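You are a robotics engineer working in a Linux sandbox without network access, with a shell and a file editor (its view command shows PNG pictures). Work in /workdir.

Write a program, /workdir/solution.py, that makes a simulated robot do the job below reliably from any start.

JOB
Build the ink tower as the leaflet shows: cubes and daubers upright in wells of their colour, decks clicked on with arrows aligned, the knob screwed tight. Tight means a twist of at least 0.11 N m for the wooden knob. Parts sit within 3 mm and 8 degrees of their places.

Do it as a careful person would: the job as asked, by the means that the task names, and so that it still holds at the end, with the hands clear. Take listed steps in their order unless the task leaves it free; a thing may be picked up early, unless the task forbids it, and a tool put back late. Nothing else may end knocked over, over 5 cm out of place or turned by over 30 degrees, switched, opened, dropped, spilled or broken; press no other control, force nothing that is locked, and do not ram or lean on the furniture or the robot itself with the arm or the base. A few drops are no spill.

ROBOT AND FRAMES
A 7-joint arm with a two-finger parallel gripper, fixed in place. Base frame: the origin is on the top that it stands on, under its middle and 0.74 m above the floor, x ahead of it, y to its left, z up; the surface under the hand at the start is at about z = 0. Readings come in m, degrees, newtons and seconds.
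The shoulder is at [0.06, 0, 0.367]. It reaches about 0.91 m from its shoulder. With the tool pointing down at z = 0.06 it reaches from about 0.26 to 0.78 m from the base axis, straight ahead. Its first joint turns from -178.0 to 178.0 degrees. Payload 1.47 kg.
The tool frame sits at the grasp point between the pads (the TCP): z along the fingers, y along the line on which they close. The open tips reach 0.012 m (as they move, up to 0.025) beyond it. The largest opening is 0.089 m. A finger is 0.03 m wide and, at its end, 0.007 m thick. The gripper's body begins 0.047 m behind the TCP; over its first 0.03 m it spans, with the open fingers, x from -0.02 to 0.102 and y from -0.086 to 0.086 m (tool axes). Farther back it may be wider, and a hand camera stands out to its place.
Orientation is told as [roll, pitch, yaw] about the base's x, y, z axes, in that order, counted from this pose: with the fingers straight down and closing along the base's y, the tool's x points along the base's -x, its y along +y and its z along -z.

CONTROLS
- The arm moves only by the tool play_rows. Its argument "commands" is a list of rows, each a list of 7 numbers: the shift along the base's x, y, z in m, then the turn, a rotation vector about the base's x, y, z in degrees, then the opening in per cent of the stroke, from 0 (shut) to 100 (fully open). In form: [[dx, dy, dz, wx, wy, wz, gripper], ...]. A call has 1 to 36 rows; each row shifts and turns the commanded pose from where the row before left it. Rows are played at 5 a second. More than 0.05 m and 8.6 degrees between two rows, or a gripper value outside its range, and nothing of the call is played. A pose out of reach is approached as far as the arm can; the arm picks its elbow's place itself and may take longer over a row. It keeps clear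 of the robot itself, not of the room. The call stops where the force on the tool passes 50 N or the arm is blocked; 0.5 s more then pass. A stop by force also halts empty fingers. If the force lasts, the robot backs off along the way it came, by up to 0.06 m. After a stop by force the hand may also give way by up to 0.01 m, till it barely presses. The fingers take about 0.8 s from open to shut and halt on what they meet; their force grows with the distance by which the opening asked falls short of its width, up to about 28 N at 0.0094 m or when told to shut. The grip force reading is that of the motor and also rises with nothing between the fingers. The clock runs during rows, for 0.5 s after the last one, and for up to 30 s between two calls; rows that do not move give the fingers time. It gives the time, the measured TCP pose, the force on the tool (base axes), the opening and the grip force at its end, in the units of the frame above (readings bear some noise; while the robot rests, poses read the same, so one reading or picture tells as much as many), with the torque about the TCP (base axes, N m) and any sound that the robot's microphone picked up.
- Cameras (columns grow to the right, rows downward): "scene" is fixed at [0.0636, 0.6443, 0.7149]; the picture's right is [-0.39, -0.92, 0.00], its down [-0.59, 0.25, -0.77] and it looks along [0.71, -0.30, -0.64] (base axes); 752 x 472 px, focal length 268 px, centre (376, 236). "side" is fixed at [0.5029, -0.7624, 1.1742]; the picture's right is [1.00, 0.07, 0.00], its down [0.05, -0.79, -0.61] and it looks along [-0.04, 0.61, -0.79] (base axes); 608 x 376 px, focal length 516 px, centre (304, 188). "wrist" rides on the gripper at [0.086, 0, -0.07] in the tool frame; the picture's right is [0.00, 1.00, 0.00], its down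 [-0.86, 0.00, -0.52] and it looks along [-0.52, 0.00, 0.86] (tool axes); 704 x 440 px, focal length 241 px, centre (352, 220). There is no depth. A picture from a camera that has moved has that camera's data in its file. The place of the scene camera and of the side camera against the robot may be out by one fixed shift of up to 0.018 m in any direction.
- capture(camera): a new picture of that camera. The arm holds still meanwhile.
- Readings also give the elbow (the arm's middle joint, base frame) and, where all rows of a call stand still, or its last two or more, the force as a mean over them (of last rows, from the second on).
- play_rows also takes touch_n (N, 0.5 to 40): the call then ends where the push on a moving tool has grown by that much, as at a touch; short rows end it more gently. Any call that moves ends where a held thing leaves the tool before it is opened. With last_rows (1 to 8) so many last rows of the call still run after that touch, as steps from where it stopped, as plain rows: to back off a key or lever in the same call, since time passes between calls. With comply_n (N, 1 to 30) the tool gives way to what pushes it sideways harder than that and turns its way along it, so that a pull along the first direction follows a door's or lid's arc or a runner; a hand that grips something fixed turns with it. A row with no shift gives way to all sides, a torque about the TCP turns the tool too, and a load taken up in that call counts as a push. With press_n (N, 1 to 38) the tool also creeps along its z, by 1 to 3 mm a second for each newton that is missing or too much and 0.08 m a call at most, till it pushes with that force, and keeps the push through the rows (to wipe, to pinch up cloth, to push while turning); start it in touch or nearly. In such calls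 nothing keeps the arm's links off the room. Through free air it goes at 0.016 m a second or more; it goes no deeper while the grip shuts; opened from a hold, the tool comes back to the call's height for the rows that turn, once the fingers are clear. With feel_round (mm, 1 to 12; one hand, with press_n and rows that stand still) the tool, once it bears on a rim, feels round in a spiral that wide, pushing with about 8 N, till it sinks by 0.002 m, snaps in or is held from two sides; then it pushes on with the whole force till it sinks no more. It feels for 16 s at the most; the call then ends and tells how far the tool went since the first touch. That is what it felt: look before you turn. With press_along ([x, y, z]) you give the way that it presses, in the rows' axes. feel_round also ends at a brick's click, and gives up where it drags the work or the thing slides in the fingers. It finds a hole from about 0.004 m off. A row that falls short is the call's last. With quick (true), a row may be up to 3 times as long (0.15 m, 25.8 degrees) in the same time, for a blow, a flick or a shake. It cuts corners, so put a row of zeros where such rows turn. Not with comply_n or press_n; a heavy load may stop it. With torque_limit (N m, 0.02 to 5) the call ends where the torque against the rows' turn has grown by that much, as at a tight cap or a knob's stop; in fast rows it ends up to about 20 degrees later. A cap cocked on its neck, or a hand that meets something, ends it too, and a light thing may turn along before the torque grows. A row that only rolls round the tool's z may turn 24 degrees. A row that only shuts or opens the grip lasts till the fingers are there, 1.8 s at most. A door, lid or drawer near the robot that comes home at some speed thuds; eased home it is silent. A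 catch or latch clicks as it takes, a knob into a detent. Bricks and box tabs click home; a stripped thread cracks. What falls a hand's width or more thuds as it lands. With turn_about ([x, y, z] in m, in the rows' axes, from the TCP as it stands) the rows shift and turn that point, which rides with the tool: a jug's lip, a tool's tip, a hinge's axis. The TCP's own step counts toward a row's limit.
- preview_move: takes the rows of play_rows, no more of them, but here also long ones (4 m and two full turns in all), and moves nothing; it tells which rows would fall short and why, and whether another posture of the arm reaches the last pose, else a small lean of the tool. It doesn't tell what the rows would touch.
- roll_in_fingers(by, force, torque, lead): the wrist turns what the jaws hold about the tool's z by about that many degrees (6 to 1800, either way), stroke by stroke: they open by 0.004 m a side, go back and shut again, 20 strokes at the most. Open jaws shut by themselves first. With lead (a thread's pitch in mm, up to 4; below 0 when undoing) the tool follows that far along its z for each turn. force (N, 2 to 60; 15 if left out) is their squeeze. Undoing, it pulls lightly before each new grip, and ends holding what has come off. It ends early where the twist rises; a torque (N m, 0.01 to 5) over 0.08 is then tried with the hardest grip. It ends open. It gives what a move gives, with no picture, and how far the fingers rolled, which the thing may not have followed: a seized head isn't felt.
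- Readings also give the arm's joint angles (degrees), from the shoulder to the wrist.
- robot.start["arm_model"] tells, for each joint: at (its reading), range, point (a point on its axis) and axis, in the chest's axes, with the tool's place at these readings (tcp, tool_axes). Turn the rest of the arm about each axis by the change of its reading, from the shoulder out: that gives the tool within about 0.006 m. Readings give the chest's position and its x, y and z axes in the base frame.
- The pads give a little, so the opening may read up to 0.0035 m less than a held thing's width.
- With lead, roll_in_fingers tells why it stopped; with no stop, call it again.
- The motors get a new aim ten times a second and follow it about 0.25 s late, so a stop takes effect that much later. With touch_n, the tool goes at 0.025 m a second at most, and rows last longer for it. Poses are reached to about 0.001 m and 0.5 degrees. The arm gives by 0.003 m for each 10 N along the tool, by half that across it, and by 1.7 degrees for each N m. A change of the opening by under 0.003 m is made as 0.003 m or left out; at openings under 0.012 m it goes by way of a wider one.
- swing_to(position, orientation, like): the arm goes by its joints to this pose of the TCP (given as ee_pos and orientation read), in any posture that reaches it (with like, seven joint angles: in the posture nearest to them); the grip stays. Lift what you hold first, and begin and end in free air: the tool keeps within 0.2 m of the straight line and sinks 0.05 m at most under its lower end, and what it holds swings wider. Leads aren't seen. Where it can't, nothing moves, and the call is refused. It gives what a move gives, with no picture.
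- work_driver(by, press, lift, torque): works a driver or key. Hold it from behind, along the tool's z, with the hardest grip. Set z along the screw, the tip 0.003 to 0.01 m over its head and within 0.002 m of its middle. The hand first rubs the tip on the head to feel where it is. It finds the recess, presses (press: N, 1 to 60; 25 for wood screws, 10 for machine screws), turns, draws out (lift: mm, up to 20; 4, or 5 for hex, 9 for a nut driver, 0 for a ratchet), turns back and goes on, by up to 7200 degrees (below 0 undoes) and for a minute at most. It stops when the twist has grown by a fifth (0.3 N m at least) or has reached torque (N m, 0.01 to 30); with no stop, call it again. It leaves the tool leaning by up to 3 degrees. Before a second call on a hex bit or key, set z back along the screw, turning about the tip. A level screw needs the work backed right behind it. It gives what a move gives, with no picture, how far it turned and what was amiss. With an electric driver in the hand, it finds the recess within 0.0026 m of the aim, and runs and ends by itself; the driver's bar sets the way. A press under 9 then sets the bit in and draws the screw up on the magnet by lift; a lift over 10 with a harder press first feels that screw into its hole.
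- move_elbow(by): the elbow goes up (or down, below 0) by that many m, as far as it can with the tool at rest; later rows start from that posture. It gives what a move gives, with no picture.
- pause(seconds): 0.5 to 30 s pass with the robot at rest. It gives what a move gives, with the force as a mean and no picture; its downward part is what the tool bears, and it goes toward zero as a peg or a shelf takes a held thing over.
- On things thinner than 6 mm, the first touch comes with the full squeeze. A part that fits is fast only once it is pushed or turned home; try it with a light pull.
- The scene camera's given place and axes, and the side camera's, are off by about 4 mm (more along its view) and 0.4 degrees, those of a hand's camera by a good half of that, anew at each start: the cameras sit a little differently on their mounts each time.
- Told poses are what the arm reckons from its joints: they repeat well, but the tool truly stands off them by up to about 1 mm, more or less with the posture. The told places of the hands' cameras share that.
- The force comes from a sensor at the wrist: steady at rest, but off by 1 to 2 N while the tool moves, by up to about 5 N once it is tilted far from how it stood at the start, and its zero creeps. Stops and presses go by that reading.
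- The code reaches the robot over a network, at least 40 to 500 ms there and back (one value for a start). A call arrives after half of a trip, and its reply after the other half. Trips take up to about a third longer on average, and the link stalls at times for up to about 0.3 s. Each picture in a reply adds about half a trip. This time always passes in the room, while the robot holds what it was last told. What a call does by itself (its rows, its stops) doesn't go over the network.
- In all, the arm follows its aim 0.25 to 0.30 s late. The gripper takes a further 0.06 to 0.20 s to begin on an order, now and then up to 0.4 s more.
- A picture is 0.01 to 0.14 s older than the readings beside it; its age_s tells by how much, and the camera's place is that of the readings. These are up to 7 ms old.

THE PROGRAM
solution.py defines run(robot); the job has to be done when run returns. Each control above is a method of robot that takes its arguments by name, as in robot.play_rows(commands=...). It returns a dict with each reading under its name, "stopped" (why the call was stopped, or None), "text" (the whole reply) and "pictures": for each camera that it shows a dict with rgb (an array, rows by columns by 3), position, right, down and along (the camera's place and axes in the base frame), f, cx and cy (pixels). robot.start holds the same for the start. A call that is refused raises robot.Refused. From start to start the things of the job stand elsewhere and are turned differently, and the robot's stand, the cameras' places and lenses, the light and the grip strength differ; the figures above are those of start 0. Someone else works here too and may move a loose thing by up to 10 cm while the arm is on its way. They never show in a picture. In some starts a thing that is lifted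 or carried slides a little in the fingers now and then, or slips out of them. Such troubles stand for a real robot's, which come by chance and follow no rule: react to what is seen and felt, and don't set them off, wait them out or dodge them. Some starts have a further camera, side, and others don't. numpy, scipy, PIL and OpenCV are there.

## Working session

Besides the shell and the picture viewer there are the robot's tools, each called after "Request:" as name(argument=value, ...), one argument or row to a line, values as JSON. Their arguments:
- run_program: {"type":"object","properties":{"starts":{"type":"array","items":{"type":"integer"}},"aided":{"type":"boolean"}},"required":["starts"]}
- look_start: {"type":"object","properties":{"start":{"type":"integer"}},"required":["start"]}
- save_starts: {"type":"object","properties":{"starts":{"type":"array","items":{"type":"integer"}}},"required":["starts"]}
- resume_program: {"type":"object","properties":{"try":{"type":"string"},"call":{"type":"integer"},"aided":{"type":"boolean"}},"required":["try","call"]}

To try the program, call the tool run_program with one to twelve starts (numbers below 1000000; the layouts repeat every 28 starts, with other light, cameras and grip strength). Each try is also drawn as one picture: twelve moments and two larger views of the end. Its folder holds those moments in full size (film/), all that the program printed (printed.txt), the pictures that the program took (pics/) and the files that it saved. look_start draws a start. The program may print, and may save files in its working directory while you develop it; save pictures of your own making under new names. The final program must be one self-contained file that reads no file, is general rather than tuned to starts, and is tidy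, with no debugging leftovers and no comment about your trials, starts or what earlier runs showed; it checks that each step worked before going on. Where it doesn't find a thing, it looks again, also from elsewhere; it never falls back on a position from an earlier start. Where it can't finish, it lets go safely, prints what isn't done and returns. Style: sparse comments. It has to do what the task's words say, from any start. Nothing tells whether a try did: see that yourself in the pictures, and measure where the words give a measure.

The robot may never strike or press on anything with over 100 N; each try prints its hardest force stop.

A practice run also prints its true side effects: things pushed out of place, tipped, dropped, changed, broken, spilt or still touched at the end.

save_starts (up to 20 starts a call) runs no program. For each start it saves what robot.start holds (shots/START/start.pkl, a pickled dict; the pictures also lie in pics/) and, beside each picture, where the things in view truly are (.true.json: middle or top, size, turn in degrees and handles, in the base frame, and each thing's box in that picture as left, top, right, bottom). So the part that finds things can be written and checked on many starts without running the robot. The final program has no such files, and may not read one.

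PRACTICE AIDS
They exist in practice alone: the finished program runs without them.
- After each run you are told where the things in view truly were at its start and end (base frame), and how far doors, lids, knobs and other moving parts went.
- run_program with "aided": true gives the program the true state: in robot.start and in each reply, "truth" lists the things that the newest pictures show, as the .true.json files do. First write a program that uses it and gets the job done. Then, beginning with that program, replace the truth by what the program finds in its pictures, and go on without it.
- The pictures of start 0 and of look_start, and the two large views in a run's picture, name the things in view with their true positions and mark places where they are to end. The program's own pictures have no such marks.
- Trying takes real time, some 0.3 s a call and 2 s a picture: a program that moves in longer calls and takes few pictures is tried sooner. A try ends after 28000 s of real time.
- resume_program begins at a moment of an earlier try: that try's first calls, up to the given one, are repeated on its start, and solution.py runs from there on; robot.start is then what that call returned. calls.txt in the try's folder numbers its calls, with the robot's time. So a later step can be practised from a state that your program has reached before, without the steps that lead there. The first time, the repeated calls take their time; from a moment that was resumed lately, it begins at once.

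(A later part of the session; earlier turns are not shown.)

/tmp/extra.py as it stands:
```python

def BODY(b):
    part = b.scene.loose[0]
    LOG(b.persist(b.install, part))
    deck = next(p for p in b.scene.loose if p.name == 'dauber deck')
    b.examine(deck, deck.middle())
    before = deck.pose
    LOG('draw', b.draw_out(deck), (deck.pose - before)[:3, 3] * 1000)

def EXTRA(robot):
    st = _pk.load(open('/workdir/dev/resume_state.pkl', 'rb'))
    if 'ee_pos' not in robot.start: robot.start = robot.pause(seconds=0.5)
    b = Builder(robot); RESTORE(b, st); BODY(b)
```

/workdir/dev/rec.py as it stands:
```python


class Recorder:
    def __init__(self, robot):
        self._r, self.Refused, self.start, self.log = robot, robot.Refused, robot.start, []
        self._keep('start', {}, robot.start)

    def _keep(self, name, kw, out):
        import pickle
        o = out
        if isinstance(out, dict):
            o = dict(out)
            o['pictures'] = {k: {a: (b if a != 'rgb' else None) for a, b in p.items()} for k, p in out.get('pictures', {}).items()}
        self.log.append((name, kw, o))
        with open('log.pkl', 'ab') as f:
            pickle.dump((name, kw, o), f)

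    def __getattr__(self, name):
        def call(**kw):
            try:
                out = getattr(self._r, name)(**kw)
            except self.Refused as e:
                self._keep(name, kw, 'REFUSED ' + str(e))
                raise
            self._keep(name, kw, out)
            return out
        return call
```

```bash
cd /workdir && sed -n 290,385p src/g_job.py
```

```text
            self.placed = part if home else None
            part.lose()
            raise Trouble(f'the {part.name} sticks where it lies')
        arm.move(goal)

    def fit_in_hand(self, view, drop, spread):
        """The held part's pose in the tool frame, sought this far down, and the share of its edges that show."""
        arm = self.arm
        t, share = view.fit(arm.held.model, shifted(arm.tool @ arm.grasp, -UP * drop), spread,
                            self.scene.occluders(arm.held), turn(2, attitude(arm.tool)[0]), (3, 2, 1.5))
        return inverse(arm.tool) @ t, share

    def measure_grasp(self):
        """See just where the gripped part, still on the table, sits between the fingers."""
        arm = self.arm
        grasp, self.clarity = self.fit_in_hand(arm.look(), 0, (0.5, 0.3, 1.3, 0, 0, 0.3 if arm.held.kind.repeat else 0))
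        LOG('   gripped', (grasp - arm.grasp)[:3, 3] * 1000, 'share %.2f' % self.clarity)  #D
        arm.grasp = grasp

    def follow_slide(self, view):
        """Allow for it if the held part has slid down in the fingers."""
        arm, part = self.arm, self.arm.held
        lowered = [shifted(part.pose, -UP * drop) for drop in np.arange(0, 0.031, 0.003)]
        scores = [view.match(part.model, [t], 0, self.scene.occluders(part))[0] or 0 for t in lowered]
        if max(scores) > max(scores[:2]) + 0.12:
            arm.grasp = inverse(arm.tool) @ lowered[np.argmax(scores)]
            raise Trouble(f'the {part.name} has slid too far in the fingers')
        fits = [self.fit_in_hand(view, drop, (0.2, 0.2, 1.5, 0, 0, 0)) for drop in (0, 0.003, 0.006, 0.009)]
        grasp, share = max(fits, key=lambda fit: fit[1])
        LOG('   in hand', (grasp - arm.grasp)[:3, 3] * 1000, 'share %.2f' % share, arm.width)  #D
        if (grasp - arm.grasp)[2, 3] > 0.0018 and share > max(0.25, 0.6 * self.clarity):
            arm.grasp[2, 3] = grasp[2, 3]
            arm.read(arm.reply)
            LOG('   SLID')  #D

    def let_go(self, way, gap=0.008):
        arm = self.arm
        arm.held = None
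        arm.set_fingers(arm.width + gap)
        arm.move(shifted(arm.aim, way))

    def set_down(self):
        """Put the held part on the table, where it is easy to take."""
        arm, part = self.arm, self.arm.held
        for _ in range(3):
            stance = self.resting_place(part, arm.grasp, arm.q)
            if stance is None:
                raise Trouble(f'there is no room to set the {part.name} down')
            LOG('   set down', stance.tool[:3, 3], np.round(attitude(stance.tool)), 'lean %.0f' % arc((stance.tool @ arm.grasp)[2, 2]))  #D
            self.go_to(stance)
            self.scene.update(arm.look(), stance.tool[:3, 3], part)
            balls = np.vstack([hand_spheres(arm.width + 0.014), load_of(part, arm.grasp)])
            if self.planner.crowding(stance.tool, balls, part) < np.inf:
                break
        else:
            raise Trouble(f'there is no room to set the {part.name} down')
        way = (stance.hover - stance.tool)[:3, 3]
        arm.feel((stance.tool - arm.aim)[:3, 3] - UP * 0.004, 0.003, 3)
        LOG('   rested', (arm.tool - stance.tool)[:3, 3] * 1000)  #D
        if arm.tool[2, 3] > stance.tool[2, 3] + 0.025:
            raise Trouble(f'the {part.name} met something above the table')
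        self.let_go(way, 0.014)
        part.pose = part.last_seen = part.settled(part.pose)
        if part.tumbled:
            self.examine(part, part.middle())

    def approach(self, part):
        """Bring the held part over its place and measure the tower; tells how the tool is to be turned."""
        arm, tower = self.arm, self.scene.tower
        for _ in range(3):
            seats = self.planner.seats(part, arm.q, arm.grasp)
            if not seats:
                raise Trouble(f'there is no way to bring the {part.name} to its place')
            LOG('   seat cost %.0f' % seats[0].cost)  #D
            planned, hover = tower.pose, seats[0].hover
            # A deck would hide the tower from straight above.
            view = part.is_deck and self.view_from(apply(hover, (-0.06, 0, 0)), hover[2, 3], attitude(hover)[0])
            if not view:
                self.go_to(seats[0])
                view = arm.look()
            self.follow_slide(view)
            if self.locate_tower(view):
                if part.is_deck or part.kind is KNOB:
                    self.check_level(part, view)
                return (tower.pose @ inverse(planned) @ seats[0].tool)[:3, :3]
        raise Trouble('the tower cannot be measured')

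    def check_level(self, cover, view):
        """Before a deck or the knob goes on: a part under it that has left its well is due again."""
        scene, k = self.scene, self.scene.parts.index(cover)
        for part in scene.parts[k - len(CORNERS):k]:
            if part not in self.redone and scene.shows_empty_well(part, view):
                self.redone.append(part)
                self.placed = None
                scene.take_out(part)
                part.lose()
```

```bash
cd /workdir && cat src/e_scene.py
```

```text
# ---------------------------------------------------------------- the things on the table

# width: between the fingers; hold: the heights between which the part has that width; tips: the
# fingertips' height in an upright grip; depth: how far the part sinks into its place;
# repeat: its symmetry in degrees, 0 if it is round; rests: the leans at which it can lie on
# the table; inks: the colours it comes in.
Kind = namedtuple('Kind', 'name width hold tips depth repeat rests inks')
CUBE = Kind('cube', 0.032, (0.002, 0.019), 0.0085, 0.006, 90, (0, 90, 180), INKS)
DAUBER = Kind('dauber', 0.0177, (0.002, 0.029), 0.013, 0.009, 0, (0, 90, 180), ['pink', 'red', 'green', 'blue'])
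KNOB = Kind('knob', 0.03, (0.014, 0.025), 0.012, 0.009, 0, (0, 65, 90, 180), ['wood'])
DECK = Kind('deck', 0.018, (0.015, 0.04), 0.02, 0.008, 360, (0,), None)


def yaw_of(t):
    """The heading of a standing or a fallen part."""
    return heading(t[:3, 2 if abs(t[2, 2]) < 0.7 else 0])


class Part:
    """A part, its pose if known, and the place in the tower where it belongs."""

    def __init__(self, name, kind, model, place=None):
        self.name, self.kind, self.model, self.place = name, kind, model, place
        self.is_deck = kind.name == 'deck'
        self.pose = self.last_seen = None
        self.tumbled = self.examined = False

    def lose(self):
        """From now on it may lie in any way."""
        self.pose, self.tumbled = None, True

    def middle(self):
        return apply(self.pose, self.model.centre)

    def facing(self, v, ends=True):
        """Normals of the faces that lie nearest to these directions, in the part's frame."""
        side = v * (1, 1, 0)
        if self.kind.repeat:
            side = side * (np.arange(3) == abs(side).argmax(-1)[..., None])
        normal = np.where(ends & (abs(v[..., 2:]) > norm(side)[..., None]), v * UP, side)
        return normal / (norm(normal)[..., None] + 1e-12)

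    def upper_face(self, up):
        """For directions of the vertical in the part's frame: what they become once it is let go."""
        leans = np.radians(self.kind.rests)[:, None]
        rests = self.facing(up, False)[:, None] * np.sin(leans) + UP * np.cos(leans)
        return rests[np.arange(len(up)), (rests * up[:, None]).sum(-1).argmax(1)]

    def laid(self, rot, middle):
        """Rotations and middles, brought to rest on the table."""
        up = self.upper_face(rot[:, 2])
        height = -(up @ (self.model.hull - self.model.centre).T).min(1)
        return align(np.einsum('nij,nj->ni', rot, up), UP) @ rot, np.c_[middle[:, :2], height]

    def settled(self, t):
        """The pose in which the part comes to rest if it is let go just over the table."""
        rot, middle = self.laid(t[None, :3, :3], apply(t, self.model.centre)[None])
        return pose(middle[0], rot[0]) @ pose(-self.model.centre)

    def core(self):
        """Points round what comes between the fingers."""
        ring = (rectangle if self.kind.repeat else circle)(self.kind.width / 2)
        return np.array([(x, y, z) for x, y in ring for z in (self.kind.hold if self.is_deck else (0, self.model.high[2]))])

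    def patch(self):
        """Points where the pads can get a hold."""
        across = np.linspace(-0.4, 0.4, 5) * self.kind.width if self.kind.repeat else [0]
        return np.array([(x, y, z) for x in across for y in across for z in np.linspace(*self.kind.hold, 12)])

    def spheres(self):
        """Rows of x, y, z, radius that stand in for the part while it is carried."""
        low, high = self.model.low + 0.003, self.model.high - 0.003
        xs, ys = (np.linspace(low[k], high[k], int((high - low)[k] / 0.026) + 2) for k in (0, 1))
        zs = (low[2], high[2]) if self.tumbled and not self.is_deck else low[2:]
        return np.array([(x, y, z, 0.003) for x in xs for y in ys for z in zs])


def tower_parts():
    """The base, and the other parts in the leaflet's order."""
    base = Part('tower base', DECK._replace(hold=(0.025, 0.05)), deck_model(['pink', 'orange', 'red', 'purple'], 15, 51, 59))
    middle = Part('cube deck', DECK, deck_model(['yellow', 'green', 'teal', 'blue'], 5, 41, 49), UP * 0.051)
    top = Part('dauber deck', DECK._replace(hold=(0.025, 0.055), tips=0.028), deck_model(DAUBER.inks, 5, 56, 66, True), UP * 0.092)
    knob = Part('knob', KNOB, knob_model(), UP * 0.149)
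    parts = []
    for level, floor, kind, model, above in ((base, 0.015, CUBE, cube_model, middle), (middle, 0.056, CUBE, cube_model, top),
                                             (top, 0.097, DAUBER, dauber_model, knob)):
        parts += [Part(f'{ink} {kind.name}', kind, model(ink), np.r_[corner * WELL_PITCH, floor])
                  for ink, corner in zip(level.model.inks, CORNERS)] + [above]
    return base, parts


def find_leaflet(views):
    """The pose of the backdrop: a white board whose foot and sides border on bare table."""
    cell = 0.005
    grid = SHOULDER * (1, 1, 0) + np.stack([*np.meshgrid(*[np.arange(-1, 1, cell)] * 2), np.zeros((400, 400))], -1)
    ground, raised = (np.float32(np.clip(sum(v.paleness(grid + UP * z) for v in views), -1, 1)) for z in (0, 0.03))
    near = np.stack(np.meshgrid(*[np.arange(-56, 57) * cell] * 2), -1)
    best = -np.inf, None
    for yaw in np.arange(0, 360, 2.0):
        back, side = np.moveaxis(near @ turn(2, yaw)[:2, :2], -1, 0)
        foot = np.sign(back) * (abs(back) < 0.025) * (abs(side) < 0.21)
        ends = np.sign(0.21 - abs(side)) * (abs(back - 0.016) < 0.015) * (abs(abs(side) - 0.21) < 0.05)
        score = sum(cv2.filter2D(layer, -1, np.float32(kernel / abs(kernel).sum()))
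                    for layer, kernel in ((ground, foot), (raised, ends)))
        score[grid[..., :2] @ turn(2, yaw)[:2, 0] < 0.15] = -np.inf
        at = np.unravel_index(score.argmax(), score.shape)
        if score[at] > best[0]:
            best = score[at], pose(grid[at], turn(2, yaw) @ turn(0, 90))
    return best[1]


class Scene:
    """What is known to stand where."""

    def __init__(self):
        self.tower, self.parts = tower_parts()
        self.loose = list(self.parts)
        self.stand = stand_model(), np.eye(4)
        self.backdrop = []
        self.table = np.zeros((0, 2))

    def bodies(self, *skip):
        return [(p.model, p.pose) for p in [self.tower] + self.loose
                if p.pose is not None and p not in skip] + self.backdrop

    def occluders(self, *skip):
        return self.bodies(*skip) + [self.stand]

    def missing(self):
        return [p for p in [self.tower] + self.loose if p.pose is None]

    def distance(self, points, *skip):
        """How far these points are from the known things, up to 0.1 m."""
        nearest = np.full(points.shape[:-1], 0.1)
        for model, t in self.bodies(*skip):
            near = norm(points - apply(t, model.centre)) < model.radius + 0.1
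            if near.any():
                nearest[near] = np.minimum(nearest[near], model.distance(apply(inverse(t), points[near])))
        return nearest

    def table_spots(self, pitch):
        """Points just over the table, within the area in which the things were first seen."""
        hull = cv2.convexHull(np.float32(self.table))
        grid = np.stack(np.meshgrid(*[np.arange(-0.7, 0.7, pitch)] * 2), -1).reshape(-1, 2)
        return np.array([(x, y, 0.004) for x, y in grid if cv2.pointPolygonTest(hull, (x, y), True) > -0.01])

    def build_in(self, part):
        self.loose.remove(part)
        self.tower.model = self.tower.model.plus(part.model, part.place)
        if part.is_deck:
            self.tower.kind = DECK._replace(hold=np.add(part.kind.hold, part.place[2]))

    def take_out(self, part):
        """Count a built-in part as loose again."""
        others = [p for p in self.parts if p not in self.loose and p is not part]
        self.tower.model, self.loose = tower_parts()[0].model, list(self.parts)
        for other in others:
            self.build_in(other)

    def without(self, *parts):
        """A copy of the scene to plan in."""
        scene = copy.copy(self)
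        scene.tower, scene.loose = copy.copy(self.tower), [p for p in self.loose if p not in parts]
        return scene

    def at_turn_of(self, part):
        """The scene as it will be when a part is due."""
        scene = self.without()
        while scene.loose[0] is not part:
            scene.build_in(scene.loose[0])
        return scene

    def identify(self, part, view, poses, reach):
        """The best pose of a part near these, its likeness, and the share of its edges that show."""
        model, others = part.model, self.occluders(part)
        score, t = view.match(model, poses, reach, others)
        if score is None or score < 0.3:
            return t, score, 0.0
        if part.is_deck and len(poses) > 1:
            t = view.match(model, [t @ pose(rot=turn(2, yaw)) for yaw in (-5, 0, 5)], 0.005, others)[1]
        if part.is_deck:
            # Only its colours and its arrow tell a deck's quarter turns apart.
            turns = [view.match(model, [t @ pose(rot=turn(2, yaw))], 0.003, others) for yaw in (0, 90, 180, 270)]
            t = turns[np.argmax(np.add([rating or 0 for rating, _ in turns], (0.1, 0, 0, 0)))][1]
        t, share = view.fit(model, t, (5, 5, 0, 0, 0, 8 if part.kind.repeat else 0), others, reaches=(3, 2, 1.5))
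        score = view.match(model, [t], 0, others)[0]
        if part.kind.inks and view.ink_at(model, t, others, part.kind.inks) != model.inks[0]:
            return t, 0.0, 0.0
        return t, score, share

    def vacant(self, part, t):
        """Whether a part could be there, given the other things."""
        middle = apply(t, part.model.centre) * (1, 1, 0) + UP * 0.004
        radius = min(part.model.high[0], 0.045) - 0.005
        return self.distance(middle[None], part)[0] > radius and stand_distance(middle) > radius

    def candidates(self, part, views):
        """Rated upright poses of a part, the rating being its likeness in the two best views."""
        deck, found, tried = part.is_deck, [], []
        others = self.occluders(part)
        seeds = [(view, point) for view in views for point in view.seeds(part.model, others, 2 if deck else 4)]
        for view, point in sorted(seeds, key=lambda seed: norm(seed[0].camera[:3, 3] - seed[1])):
            if any(norm(point[:2] - p) < part.model.high[0] + 0.005 for p in tried):
                continue
            poses = [pose(point * (1, 1, 0), turn(2, yaw)) for yaw in range(0, part.kind.repeat or 1, 15)]
            t, score, share = self.identify(part, view, poses, 0.03 if deck else 0.015)
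            if score is None or score < 0.55 or not self.vacant(part, t):
                continue
            tried.append(t[:2, 3])
            scores = [v.match(part.model, [t], 0.008, others)[0] for v in views
                      if v is not view and v.sees(part.model, t) > 0.7]
            second = max([s for s in scores if s is not None], default=score - 0.05)
            found.append(((score + second) / 2 + 0.15 * (share - 0.6), part, t))
        return found

    def find(self, parts, views):
        """Search whole pictures for standing parts, the large ones first."""
        found = []
        for kinds in (['deck'], ['cube'], ['dauber', 'knob']):
            rated = [c for p in parts if p.kind.name in kinds and not p.tumbled for c in self.candidates(p, views)]
            for rating, part, t in sorted(rated, key=lambda c: -c[0]):
                if rating > (0.68 if kinds == ['deck'] else 0.7) and part not in found and self.vacant(part, t):
                    part.pose = part.last_seen = t
                    found.append(part)
                    LOG('      found', part.name, '%.2f' % rating, t[:3, 3]) if len(views) < 4 or rating < .8 else 0  #D

    def hunt(self, part, views, point, wanted):
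        tower = self.tower
        things = [(p.model, p.pose) for p in [tower] + self.loose if p.pose is not None and p is not part]

        def allowed(points):
            over_tower = norm((points - tower.last_seen[:3, 3])[:, :2]) < 0.11
            ceiling = np.where(over_tower, tower.model.high[2] + 0.008, 0.025) + part.model.centre[2]
            return wanted(points) & (points[:, 2] < ceiling) & (norm(points - SHOULDER) < 0.96)

        return Hunt(part, views, things, self.backdrop + [self.stand], point, allowed, tower.last_seen @ pose(part.place))

    def likeness(self, part, t, views):
        scores = [view.match(part.model, [t], 0.003, self.occluders(part))[0] for view in views]
        return np.median([s for s in scores if s is not None] or [0])

    def glimpse(self, part, view, tried):
        """Where a picture seems to show a part in any pose, other than at these points; None if nowhere."""
        def fresh(points):
            return np.all([norm((points - p)[:, :2]) > 0.03 for p in tried], 0)

        score, t = self.hunt(part, [view], view.ground(view.centre), fresh).best()
        LOG('      glimpse', part.name, apply(t, part.model.centre) * 1000, '%.4f %.2f' % (score, self.likeness(part, t, [view])))  #D
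        return apply(t, part.model.centre) if score > 0 and self.likeness(part, t, [view]) > 0.55 else None

    def find_tumbled(self, part, views, point):
        """Work out how a part lies near a point: flat on the table, or propped on something."""
        hunt = self.hunt(part, views, point, lambda points: norm((points - point)[:, :2]) < 0.08)
        (flat_score, flat), (free_score, free) = hunt.best(flat=True), hunt.best()
        touches = self.distance(apply(free, part.model.edges[:, :3]), part).min() < 0.004
        propped = free_score > max(flat_score, 0) * (1.1 if touches else 2)
        t = free if propped else flat
        LOG('      hunt', part.name, len(views), 'flat %.4f %.0f free %.4f %.0f' % (flat_score, arc(flat[2, 2]), free_score, arc(free[2, 2])), propped, apply(t, part.model.centre) * 1000, 'like %.2f' % self.likeness(part, t, views))  #D
        if max(flat_score, free_score) > 0.004 and self.likeness(part, t, views) > 0.6:
            part.tumbled, part.examined = propped or t[2, 2] < 0.9, True
            part.pose = part.last_seen = t

    def shows_empty_well(self, part, view):
        """Whether a picture is more like a built-in part's bare well than like the part."""
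        scene, home = self.without(), self.tower.pose @ pose(part.place)
        scene.take_out(part)
        middle = apply(home, part.model.centre)
        hunt = scene.hunt(part, [view], middle, None)
        gain, size = hunt.evidence[0].rate(home[None, :3, :3], middle[None], *hunt.skin)[:, 0]
        LOG('   well', part.name, '%.2f' % (gain / (size + 1e-9)))  #D
        return gain < -0.35 * size

    def at_home(self, part):
        """Whether a part that was found askew sits in its place after all, or just over it."""
        off = inverse(self.tower.pose @ pose(part.place)) @ part.pose
        raised = part.kind.depth + 0.002 if part.kind is KNOB else 0.003
        return norm(off[:2, 3]) < 0.003 and -0.003 < off[2, 3] < raised and arc(off[2, 2]) < 8 \
            and abs(wrap(heading(off[:, 0]), part.kind.repeat or 1)) < 8

    def confirm(self, part, view, reach=0.008):
        """Refine a part's pose: True if it shows there, False if it doesn't, None if out of sight."""
        if view.sees(part.model, part.pose) < 0.45:
            return None
        if part.tumbled:
            return bool(self.likeness(part, part.pose, [view]) > 0.5)
        t, score, share = self.identify(part, view, [part.pose], reach)
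        LOG('      confirm', part.name, 'score %.2f share %.2f' % (score or -1, share), (t - part.pose)[:2, 3] * 1000) if (score or 0) + 0.4 * share < 0.95 else 0  #D
        if score is None:
            return None
        if score + 0.4 * share < 0.82:
            return part.examined and bool(self.likeness(part, part.pose, [view]) > 0.6)
        part.pose = part.last_seen = t
        return True

    def update(self, view, around, *skip):
        """Check the things near a point, and find those that are no longer where they were."""
        near = [p for p in [self.tower] + self.loose
                if p.pose is not None and p not in skip and norm(p.pose[:2, 3] - around[:2]) < 0.2]
        measured = self.tower.pose
        doubtful = [p for p in near if self.confirm(p, view) is False]
        self.find(doubtful + self.missing(), [view])
        if measured is not None and norm((self.tower.pose - measured)[:3, 3]) < 0.005:
            self.tower.pose = measured
```

```bash
cd /workdir && grep -n "" runs/036_start352/my.txt | awk '/== pink dauber/{f=1} f' | grep -v REFUSED | cut -c1-190 | head -120
```

```text
327:== pink dauber call 250 time 460.4
328:   pick pink dauber cost 13 [-0. -0.] [ 0.  0. 90.] 
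329:      swing [ 384.02 -525.47  128.  ] [-0. -0.] [-58.  42.  -0.  90.   0.  48. 122.] dq 3 464.0  
330:      play [ 384.  -525.5  128. ] [-0.02 -0.03  0.  ] 0.0572 [0.1, 0.3, 0.2]   
331:   seen [ 0.39 -0.28  0.  ]
332:      play [ 384.4 -526.1  109.6] [-0.01 -0.36 -0.4 ] 0.032 [0.2, 0.6, 0.4]   
333:      play [ 384.3 -525.7   38. ] [-0.11  0.04  0.  ] 0.032 [0.4, 0.4, 0.4] {'touch_n': 7}  
334:      play [ 384.2 -525.7   38.1] [-0.21  0.04  0.1 ] 0.018 [0.2, 0.5, 0.3]   
335:   gripped [-0.29  0.27 -0.5 ] share 0.46
336:      play [ 384.6 -525.3   49.8] [ 0.19  0.44 -0.2 ] 0.018 [0.1, 0.6, 0.4] {'touch_n': 6}  
337:      play [ 384.5 -525.9  128.6] [ 0.09 -0.16  0.6 ] 0.018 [0.2, 0.6, 0.2]   
338:   seat cost 47
340:      swing [ 245.88 -281.18  259.08] [-264.   -1.] [-62. -21.   4. 150.   5.  51.  23.] dq 2 479.6  
342:      swing [ 201.25 -220.27  237.49] [-240.    0.] [-63. -37.   5. 164.   5.  52.  -1.] dq 1 481.1  
344:      swing [ 189.54 -206.81  228.71] [-235.    0.] [-63. -41.   5. 168.   5.  52.  -7.] dq 0 482.3  
352:      swing [ 189.02 -205.98  228.65] [-235.    0.] [-63. -41.   5. 169.   4.  52.  -7.] dq 0 484.4  
361:      play [ 186.1 -202.6  225.7] [0.58 0.08 0.06] 0.018 [0.2, 0.4, 0.0]   
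362:   in hand [-0.02  0.14 -0.2 ] share 0.24 0.018
363:   tower [0.53 0.21 0.18] z 0.82 yaw -0.05 share 0.75
364:      play [ 186.2 -202.4  209.5] [-0.29  0.15  0.18] 0.018 [0.3, 0.5, 0.1]   
365:      play [ 186.7 -202.8  153.3] [ 0.21 -0.25 -0.02] 0.018 [0.2, 0.4, 0.4] {'touch_n': 5}  
366:   in hand [0.05 0.07 9.84] share 0.29 0.018
367:   SLID
368:   tower [ 0.11  0.09 -0.3 ] z 0.52 yaw 0.01 share 0.70
369:      play [ 186.7 -202.4  156.6] [ 0.31 -0.19 -0.29] 0.018 [0.3, 0.7, 0.1]   
370:   aligned [ 0.1   0.06 11.73]
371:      play [ 185.9 -202.4  139.5] [-0.49 -0.19 -0.66] 0.018 [0.2, 0.5, 0.2] {'touch_n': 4}  
372:      play [ 186.6 -202.5  150.9] [ 0.21 -0.29 -1.26] 0.018 [0.1, 0.5, 0.3] {'touch_n': 6}  
373:      play [ 186.3 -202.   224. ] [-0.09  0.21 -0.87] 0.018 [0.1, 0.6, 0.1]   
374:   seat cost 24
376:      swing [ 186.23 -202.41  225.53] [-233.    0.] [-62. -42.   4. 169.   3.  52.  -8.] dq 2 504.1  
380:      swing [ 185.95 -202.47  225.49] [-233.   -0.] [-62. -42.   4. 169.   4.  52.  -8.] dq 2 505.5  
384:      swing [ 186.11 -202.37  225.49] [-233.   -0.] [-62. -42.   4. 169.   4.  52.  -8.] dq 2 506.9  
388:      swing [ 186.11 -202.37  225.49] [-233.   -0.] [-62. -42.   4. 169.   4.  52.  -8.] dq 2 508.3  
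392:      swing [ 186.11 -202.37  225.49] [-233.   -0.] [-62. -42.   4. 169.   4.  52.  -8.] dq 2 509.7  
396:      swing [ 186.11 -202.37  225.49] [-233.   -0.] [-62. -42.   4. 169.   4.  52.  -8.] dq 2 511.1  
397:      play [ 185.9 -202.6  225.2] [-0.28 -0.25 -0.32] 0.018 [0.1, 0.5, 0.0]   
398:   in hand [-0.    0.12  2.98] share 0.12 0.018
399:   tower [-0.09 -0.13  0.18] z 0.70 yaw 0.02 share 0.74
400:      play [ 186.  -202.8  218.7] [-0.49 -0.2  -0.35] 0.018 [0.1, 0.4, 0.1]   
401:      play [ 186.6 -202.5  162.6] [ 0.11  0.1  -0.45] 0.018 [-0.1, 0.4, 0.2] {'touch_n': 5}  
402:   in hand [-0.    0.11  2.98] share 0.29 0.018
403:   SLID
404:   tower [ 0.02  0.22 -0.15] z 0.55 yaw -0.04 share 0.70
405:   aligned [ 0.07 -0.14 14.72]
406:      play [ 186.4 -203.   142.8] [-0.09 -0.4  -0.52] 0.018 [0.3, 0.4, 0.2] {'touch_n': 4}  
407:      play [ 186.7 -202.7  154.6] [ 0.21 -0.1  -0.72] 0.018 [0.1, 0.3, 0.3] {'touch_n': 6}  
408:      play [ 186.3 -202.   227. ] [-0.19  0.6  -0.88] 0.018 [0.0, 0.7, 0.0]   
409:   seat cost 23
413:      swing [ 186.27 -202.27  226.31] [-233.   -0.] [-62. -42.   4. 169.   3.  53.  -8.] dq 2 528.4  
418:      swing [ 186.33 -202.26  226.36] [-233.   -0.] [-62. -42.   4. 169.   3.  53.  -8.] dq 2 530.0  
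423:      swing [ 186.33 -202.26  226.36] [-233.   -0.] [-62. -42.   4. 169.   3.  53.  -8.] dq 2 531.6  
428:      swing [ 186.33 -202.26  226.36] [-233.   -0.] [-62. -42.   4. 169.   3.  53.  -8.] dq 2 533.1  
433:      swing [ 186.33 -202.26  226.36] [-233.   -0.] [-62. -42.   4. 169.   3.  53.  -8.] dq 2 534.7  
438:      swing [ 186.33 -202.26  226.36] [-233.   -0.] [-62. -42.   4. 169.   3.  53.  -8.] dq 2 536.3  
439:      play [ 186.3 -202.2  225.8] [0.19 0.05 0.25] 0.018 [-0.1, 0.5, 0.0]   
440:   in hand [-0.02  0.15 -0.02] share 0.12 0.018
441:   tower [ 0.11 -0.41  0.15] z 0.71 yaw 0.03 share 0.77
442:      play [ 186.4 -202.7  222.1] [-0.23  0.09  0.07] 0.018 [0.0, 0.6, 0.1]   
443:      play [ 186.2 -202.1  165.8] [-0.43  0.69 -0.23] 0.018 [0.0, 0.8, 0.1] {'touch_n': 5}  
444:   in hand [-0.01  0.13  2.98] share 0.20 0.018
445:   tower [-0.17  0.43 -0.08] z 0.63 yaw -0.01 share 0.72
446:   aligned [-0.21  0.14 17.9 ]
447:      play [ 186.5 -203.   143.1] [-0.13 -0.21 -0.04] 0.018 [0.1, 0.6, -0.1] {'touch_n': 4}  
448:      play [ 186.5 -202.6  154.5] [-0.13  0.19 -0.64] 0.018 [-0.1, 0.8, 0.1] {'touch_n': 6}  
449:      play [ 186.5 -202.2  227.3] [-0.13  0.59 -0.65] 0.018 [-0.1, 0.3, 0.1]   
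450:!! TROUBLE the pink dauber does not go into its place call 358
451:   set down [ 0.38 -0.2   0.05] [-210.   -0.] lean 0
460:      play [ 186.7 -202.6  230.5] [  0.18  -0.04 -47.03] 0.018 [0.1, 0.2, 0.1]   
461:      play [ 186.7 -202.7  231.5] [  0.18  -0.14 -46.03] 0.018 [0.1, 0.8, -0.1]   
462:!! TROUBLE the arm fell short of its aim call 368
463:   set down [ 0.38 -0.2   0.05] [-180.   -0.] lean 0
472:      play [ 186.7 -202.7  231.4] [ -0.41  -0.17 -50.35] 0.018 [0.0, 0.7, -0.1]   
473:      play [ 186.7 -202.7  231.4] [ -0.41  -0.17 -50.35] 0.018 [0.1, 0.6, 0.1]   
474:!! TROUBLE the arm fell short of its aim call 378
475:   set down [ 0.38 -0.2   0.05] [-240.   -0.] lean 0
484:      play [ 186.7 -202.7  231.4] [ -0.41  -0.17 -50.35] 0.018 [-0.1, 0.6, -0.1]   
485:      play [ 186.7 -202.7  231.4] [ -0.41  -0.17 -50.35] 0.018 [-0.1, 0.6, 0.1]   
486:!! TROUBLE the arm fell short of its aim call 388
487:   set down [ 0.38 -0.2   0.05] [-150.   -0.] lean 0
496:      play [ 186.7 -202.7  231.4] [ -0.41  -0.17 -50.35] 0.018 [-0.2, 0.6, -0.2]   
497:      play [ 186.7 -202.7  231.4] [ -0.41  -0.17 -50.35] 0.018 [0.0, 0.6, -0.3]   
498:!! TROUBLE the arm fell short of its aim call 398
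499:   set down [ 0.38 -0.2   0.05] [90. -0.] lean 0
508:      play [ 186.7 -202.7  231.4] [ -0.41  -0.17 -50.35] 0.018 [-0.1, 0.7, 0.0]   
509:      play [ 186.7 -202.7  231.4] [ -0.41  -0.17 -50.35] 0.018 [0.0, 0.8, 0.0]   
510:!! TROUBLE the arm fell short of its aim call 408
511:   set down [ 0.38 -0.2   0.05] [-120.   -0.] lean 0
520:      play [ 186.7 -202.7  231.4] [ -0.41  -0.17 -50.35] 0.018 [-0.3, 0.6, -0.1]   
521:      play [ 186.7 -202.7  231.4] [ -0.41  -0.17 -50.35] 0.018 [-0.2, 0.9, 0.1]   
522:!! TROUBLE the arm fell short of its aim call 418
523:   set down [ 0.38 -0.2   0.05] [60. -0.] lean 0
532:      play [ 186.7 -202.7  231.4] [ -0.41  -0.17 -50.35] 0.018 [-0.2, 0.8, 0.0]   
533:      play [ 186.7 -202.7  231.4] [ -0.41  -0.17 -50.35] 0.018 [-0.1, 0.8, -0.2]   
534:!! TROUBLE the arm fell short of its aim call 428
535:   set down [ 0.38 -0.2   0.05] [-90.  -0.] lean 0
544:      play [ 186.7 -202.7  231.4] [ -0.41  -0.17 -50.35] 0.018 [0.1, 0.8, 0.0]   
545:      play [ 186.7 -202.7  231.4] [ -0.41  -0.17 -50.35] 0.018 [-0.1, 0.8, 0.0]   
546:!! TROUBLE the arm fell short of its aim call 438
547:   set down [ 0.38 -0.2   0.05] [-60.  -0.] lean 0
556:      play [ 186.7 -202.7  231.4] [ -0.41  -0.17 -50.35] 0.018 [0.0, 0.8, 0.0]   
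557:      play [ 186.7 -202.7  231.4] [ -0.41  -0.17 -50.35] 0.018 [-0.1, 0.9, -0.1]   
558:!! TROUBLE the arm fell short of its aim call 448
559:   set down [ 0.38 -0.2   0.05] [30. -0.] lean 0
568:      play [ 186.7 -202.7  231.4] [ -0.41  -0.17 -50.35] 0.018 [-0.1, 0.9, -0.2]   
569:      play [ 186.7 -202.7  231.4] [ -0.41  -0.17 -50.35] 0.018 [-0.1, 0.8, 0.1]   
570:!! TROUBLE the arm fell short of its aim call 458
571:   set down [ 0.38 -0.2   0.05] [ 0. -0.] lean 0
580:      play [ 186.7 -202.7  231.4] [ -0.41  -0.17 -50.35] 0.018 [-0.2, 0.8, 0.1]   
581:      play [ 186.7 -202.7  231.4] [ -0.41  -0.17 -50.35] 0.018 [-0.1, 0.8, 0.0]   
582:!! TROUBLE the arm fell short of its aim call 468
583:   set down [ 0.38 -0.2   0.05] [-30.  -0.] lean 0
592:      play [ 186.7 -202.7  231.4] [ -0.41  -0.17 -50.35] 0.018 [-0.2, 0.7, 0.0]   
593:      play [ 186.7 -202.7  231.4] [ -0.41  -0.17 -50.35] 0.018 [-0.2, 0.7, 0.1]   
594:!! TROUBLE the arm fell short of its aim call 478
595:   set down [ 0.38 -0.2   0.05] [-210.   -0.] lean 0
604:      play [ 186.7 -202.7  231.4] [ -0.41  -0.17 -50.35] 0.018 [-0.1, 0.8, 0.0]   
605:      play [ 186.7 -202.7  231.4] [ -0.41  -0.17 -50.35] 0.018 [-0.1, 0.8, -0.1]   
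606:!! TROUBLE the arm fell short of its aim call 488
607:      play [ 186.8 -203.3  135.5] [0. 0. 0.] 0.018 [-0.4, 1.1, 1.3] {'touch_n': 4} stopped in row 11: the force on the tool changed by as much as was ask 
```

```bash
cd /workdir && grep -n "" runs/036_start352/my.txt | sed -n '339,360p;451,461p;607,640p' | cut -c1-170; cat dev/st.py | head -60; sed -n 1,109p src/b_arm.py
```

```text
339:      REFUSED [-56.  42.  -4.  90.   3.  48. 120.] [-64. -42.   6. 169.   5.  52.  -9.]
340:      swing [ 245.88 -281.18  259.08] [-264.   -1.] [-62. -21.   4. 150.   5.  51.  23.] dq 2 479.6  
341:      REFUSED [-60. -21.   2. 150.   4.  51.  24.] [-64. -42.   6. 169.   5.  52.  -9.]
342:      swing [ 201.25 -220.27  237.49] [-240.    0.] [-63. -37.   5. 164.   5.  52.  -1.] dq 1 481.1  
343:      REFUSED [-61. -37.   4. 165.   4.  52.   0.] [-64. -42.   6. 169.   5.  52.  -9.]
344:      swing [ 189.54 -206.81  228.71] [-235.    0.] [-63. -41.   5. 168.   5.  52.  -7.] dq 0 482.3  
345:      REFUSED [-62. -41.   5. 168.   4.  52.  -6.] [-64. -42.   6. 169.   5.  52.  -9.]
346:      REFUSED [-62. -41.   5. 168.   4.  52.  -6.] [-63. -42.   6. 169.   5.  52.  -9.]
347:      REFUSED [-62. -41.   5. 168.   4.  52.  -6.] [-63. -42.   6. 169.   5.  52.  -8.]
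348:      REFUSED [-62. -41.   5. 168.   4.  52.  -6.] [-63. -42.   6. 169.   5.  52.  -8.]
349:      REFUSED [-62. -41.   5. 168.   4.  52.  -6.] [-63. -41.   5. 169.   5.  52.  -8.]
350:      REFUSED [-62. -41.   5. 168.   4.  52.  -6.] [-63. -41.   5. 169.   5.  52.  -7.]
351:      REFUSED [-62. -41.   5. 168.   4.  52.  -6.] [-63. -41.   5. 169.   5.  52.  -7.]
352:      swing [ 189.02 -205.98  228.65] [-235.    0.] [-63. -41.   5. 169.   4.  52.  -7.] dq 0 484.4  
353:      REFUSED [-62. -41.   5. 169.   4.  52.  -7.] [-64. -42.   6. 169.   5.  52.  -9.]
354:      REFUSED [-62. -41.   5. 169.   4.  52.  -7.] [-63. -42.   6. 169.   5.  52.  -9.]
355:      REFUSED [-62. -41.   5. 169.   4.  52.  -7.] [-63. -42.   6. 169.   5.  52.  -8.]
356:      REFUSED [-62. -41.   5. 169.   4.  52.  -7.] [-63. -42.   5. 169.   5.  52.  -8.]
357:      REFUSED [-62. -41.   5. 169.   4.  52.  -7.] [-63. -42.   5. 169.   5.  52.  -8.]
358:      REFUSED [-62. -41.   5. 169.   4.  52.  -7.] [-63. -41.   5. 169.   5.  52.  -8.]
359:      REFUSED [-62. -41.   5. 169.   4.  52.  -7.] [-63. -41.   5. 169.   4.  52.  -8.]
360:      REFUSED [-62. -41.   5. 169.   4.  52.  -7.] [-63. -41.   5. 169.   4.  52.  -7.]
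451:   set down [ 0.38 -0.2   0.05] [-210.   -0.] lean 0
452:      REFUSED [-59. -42.   2. 169.   1.  53.  -6.] [-66. -47.   8. 163.   6.  64. -11.]
453:      REFUSED [-59. -42.   2. 169.   1.  53.  -6.] [-65. -46.   6. 165.   5.  61. -10.]
454:      REFUSED [-59. -42.   2. 169.   1.  53.  -6.] [-64. -45.   6. 165.   5.  60.  -9.]
455:      REFUSED [-59. -42.   2. 169.   1.  53.  -6.] [-63. -45.   5. 166.   4.  59.  -9.]
456:      REFUSED [-59. -42.   2. 169.   1.  53.  -6.] [-62. -44.   4. 166.   4.  58.  -8.]
457:      REFUSED [-59. -42.   2. 169.   1.  53.  -6.] [-62. -44.   4. 167.   3.  57.  -8.]
458:      REFUSED [-59. -42.   2. 169.   1.  53.  -6.] [-61. -43.   3. 168.   3.  56.  -7.]
459:      REFUSED [-59. -42.   2. 169.   1.  53.  -6.] [-60. -43.   3. 168.   2.  55.  -7.]
460:      play [ 186.7 -202.6  230.5] [  0.18  -0.04 -47.03] 0.018 [0.1, 0.2, 0.1]   
461:      play [ 186.7 -202.7  231.5] [  0.18  -0.14 -46.03] 0.018 [0.1, 0.8, -0.1]   
607:      play [ 186.8 -203.3  135.5] [0. 0. 0.] 0.018 [-0.4, 1.1, 1.3] {'touch_n': 4} stopped in row 11: the force on the tool changed by as much as was ask 
608:      play [ 186.8 -203.3  135.4] [ 0.1 -0.6 -0.1] 0.0256 [-0.2, 0.8, 0.1]   
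609:      play [ 186.9 -202.5  215.4] [ 0.2  0.2 -0.1] 0.0256 [-0.3, 0.8, 0.1]   
610:      swing [ 219.3  -254.21  360.  ] [-233.    0.] [-58. -35.  -0. 143.  -0.  72.  -5.] dq 0 611.5  
611:END real 993 cpu 112 calls 493
# offline access to the program's state at each picture of a run
from v1 import *
_t=open('/workdir/dev/tail.py').read(); exec(_t[_t.index('def RESTORE'):_t.index('def run(')])
class Fake:
    Refused=KeyError
    def __init__(s,d): s.start=dict(d,stopped=None)
class Run:
    def __init__(s,name):
        s.d=glob.glob(f'/workdir/runs/{name}*')[0]; s.L=readlog(s.d); s.S=[]
        with open(s.d+'/state.pkl','rb') as f:
            while True:
                try: s.S.append(pickle.load(f))
                except EOFError: break
        s.looks={t['call']:t for t in s.S if t['tag']=='look'}
    def at(s,call):
        st=s.looks[call]; b=Builder(Fake(s.L[0][2])); RESTORE(b,st); a=b.arm
        return b,View(pic(s.L[call][2]['pictures']['wrist']),a.tool,a.correction,np.clip(a.width,.002,STROKE))
# ---------------------------------------------------------------- arm and hand

DOWN = np.diag([-1.0, 1.0, -1.0])
SHOULDER = np.array([0.06, 0.0, 0.367])
UPPER_ARM = np.array([0.0525, 0.0, 0.293])
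FOREARM = np.array([-0.0775, 0.0, 0.3425])
WRIST = np.array([-0.076, 0.0, 0.2468])
FLANGE = np.diag([-1.0, -1.0, 1.0])
JOINT_MIN = np.array([-175, -116, -175, -3, -175, -95, -175])
JOINT_MAX = np.array([175, 118, 175, 181, 175, 178, 175])
STROKE = 0.0889
CAMERA_MOUNT = pose((0.0856, 0, -0.0701), turn(1, -31.1) @ turn(2, 90))


def tool_pose(position, yaw, tilt=0.0):
    """Fingers down, leaning by tilt about the line on which they close."""
    return pose(position, turn(2, yaw) @ turn(1, tilt) @ DOWN)


def tip_reach(opening):
    return np.sqrt(0.055 ** 2 - (opening / 2 - 0.009) ** 2) - 0.030


def hand_spheres(opening):
    """Rows of x, y, z, radius in the tool frame."""
    tip, half = tip_reach(opening), opening / 2
    balls = [(0, 0, -0.06, 0.02), (0, 0, -0.085, 0.028), (0, 0, -0.145, 0.04),
             (0.07, 0, -0.11, 0.013), (0.05, 0, -0.135, 0.013)]
    for s in (-1, 1):
        balls += [(0, s * 0.035, -0.062, 0.02), (0, s * 0.027, -0.088, 0.028),
                  (0, s * 0.01, -0.115, 0.038), (-0.035, s * 0.015, -0.1, 0.02),
                  (-0.035, s * 0.015, -0.125, 0.02), (0.09, s * 0.008, -0.08, 0.022),
                  (0, s * (half + 0.026), tip - 0.068, 0.016)]
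        for x in (-0.008, 0.008):
            balls += [(x, s * (half + 0.011), tip - 0.046, 0.01)]
        for x in (-0.012, -0.004, 0.004, 0.012):
            balls += [(x, s * (half + r), tip - z, r) for z, r in
                      ((0.0035, 0.0035), (0.01, 0.0035), (0.019, 0.005), (0.028, 0.005))]
    return np.array(balls)


def arm_frames(q):
    """For postures in rows: the links' spheres, and the tool's rotations and places."""
    r3 = turn(2, q[:, 0]) @ turn(1, q[:, 1]) @ turn(2, q[:, 2])
    r4 = r3 @ turn(1, q[:, 3])
    r6 = r4 @ turn(2, q[:, 4]) @ turn(1, q[:, 5])
    elbow = SHOULDER + r3 @ UPPER_ARM
    wrist = elbow + r4 @ FOREARM
    links = [SHOULDER + r3 @ (0, 0, z) for z in (0.08, 0.16, 0.24)] + [elbow]
    links += [elbow + r4 @ (-0.0775, 0, z) for z in (0.06, 0.13, 0.2, 0.27)] + [wrist]
    links += [wrist + r6 @ (-0.076, 0, z) for z in (-0.01, 0.055)]
    return np.stack(links, 1), r6 @ turn(2, q[:, 6]) @ FLANGE, wrist + r6 @ WRIST


LINK_RADII = np.array([0.06, 0.055, 0.055, 0.07, 0.05, 0.045, 0.045, 0.045, 0.055, 0.05, 0.045])


def postures(tool, q7=np.arange(-174.0, 175.0, 1.5)):
    """Joint angles that reach a tool pose with the wrist not flipped, for these values of the last joint."""
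    r6 = tool[:3, :3] @ FLANGE @ turn(2, -q7)
    back = SHOULDER - tool[:3, 3] + r6 @ WRIST
    upper, fore = norm(UPPER_ARM), norm(FOREARM)
    bend = (norm(back) ** 2 - upper ** 2 - fore ** 2) / (2 * upper * fore)
    straight = heading(UPPER_ARM[[2, 0]]) - heading(FOREARM[[2, 0]])
    q4 = straight + np.degrees(np.arccos(np.clip(bend, -1, 1)))
    v4 = -(turn(1, -q4) @ UPPER_ARM + FOREARM)
    v6 = np.einsum('nji,nj->ni', r6, back)
    sine = -v6[:, 1] / v4[:, 0]
    cosine = np.sqrt(np.clip(1 - sine ** 2, 0, 1))
    q5 = np.degrees(np.arctan2(sine, cosine))
    q6 = wrap(np.degrees(np.arctan2(v4[:, 0] * cosine, v4[:, 2]) - np.arctan2(v6[:, 0], v6[:, 2])))
    r3 = r6 @ turn(1, -q6) @ turn(2, -q5) @ turn(1, -q4)
    found = []
    for s in (1, -1):
        q1 = np.degrees(np.arctan2(s * r3[:, 1, 2], s * r3[:, 0, 2]))
        q2 = s * np.degrees(np.arccos(np.clip(r3[:, 2, 2], -1, 1)))
        q3 = np.degrees(np.arctan2(s * r3[:, 2, 1], -s * r3[:, 2, 0]))
        found.append(np.c_[q1, q2, q3, q4, q5, q6, q7][(abs(bend) < 1) & (abs(sine) < 1)])
    q = np.vstack(found)
    return q[((q > JOINT_MIN + 2) & (q < JOINT_MAX - 2)).all(1)]


def box_distance(points, low, high):
    d = np.maximum(np.subtract(low, points), np.subtract(points, high))
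    return norm(np.maximum(d, 0)) + np.minimum(d.max(-1), 0)


def stand_distance(points):
    """Distance from the robot's own plate, foot and column."""
    plate = box_distance(points, (-0.22, -0.128, 0.066), (0.136, 0.222, 0.1))
    foot = np.hypot(np.maximum(norm(points[..., :2]) - 0.115, 0), np.maximum(points[..., 2] - 0.07, 0))
    column = box_distance(points, (0.06, 0, 0.1), SHOULDER) - 0.06
    return np.minimum(np.minimum(plate, foot), column)


def self_clearance(links, rot, tcp):
    """Clearance of postures from the robot itself."""
    head = np.array([(0, 0, -0.13), (0.09, 0, -0.08), (0, 0, -0.06)])
    hand = tcp[:, None] + np.einsum('nij,kj->nki', rot, head)
    outer = np.concatenate([links[:, 6:], hand], 1)
    radii = np.r_[LINK_RADII[6:], 0.045, 0.025, 0.03]
    stand = (stand_distance(outer) - radii).min(1)
    upper = norm(outer[:, 1:, None] - links[:, None, :3]) - radii[1:, None] - LINK_RADII[:3]
    fore = norm(hand[:, :, None] - links[:, None, 5:8]) - radii[-3:, None] - LINK_RADII[5:8]
    mast = (norm(links[..., :2] - (-0.14, 0.15)) - 0.035 - LINK_RADII).min(1)
    behind = (links[..., 0] - LINK_RADII + 0.23).min(1)
    return np.min([stand, upper.min((1, 2)), fore.min((1, 2)), mast, behind], 0)
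```

```bash
cd /workdir && ls runs/036_start352/ && sed -n '355,372p' runs/036_start352/calls.txt | cut -c1-400; ls dev; cat dev/build.sh; cat dev/log*.py 2>/dev/null | head -80
```

```text
calls.txt
film
film.png
log.pkl
my.txt
pics
printed.txt
solution.py
state.pkl
ba.py
brief.sh
build.sh
cal.py
cams.py
col.py
dl.py
ed.py
far.py
geo.py
good_dev_023.py
good_dev_030.py
gr.py
gr2.py
h1.py
h2.py
h3.py
ink1.py
ink2.py
ink3.py
ink4.py
k1.py
k2.py
k3.py
moved.py
moved2.py
near.py
near2.py
near3.py
odds.py
p1.py
p1.sh
p2.py
p3.py
p4.py
q1.py
q2.py
q3.py
q4.py
q5.py
quarter.py
quarter2.py
r1.py
r2.py
r3.py
rec.py
rect.py
rect2.py
reg.py
replay.py
resume.sh
resume_state.pkl
s1.py
show.py
st.py
t1.py
t2.py
tail.py
u1.py
u2.py
u3.py
u4.py
u5.py
u6.py
u7.py
u8.py
v1.py
v2.py
v3.py
v4.py
x1.py
x2.py
x3.py
x_common.py
yawchk.py
#!/bin/bash
# dev/build.sh dev|final [extra.py]
cd /workdir
if [ "$1" = final ]; then cat src/*.py | grep -v '#D$' > solution.py; else cat src/*.py dev/rec.py $2 dev/tail.py > solution.py; fi
python -c "import ast;ast.parse(open('solution.py').read())"; wc -l solution.py
```

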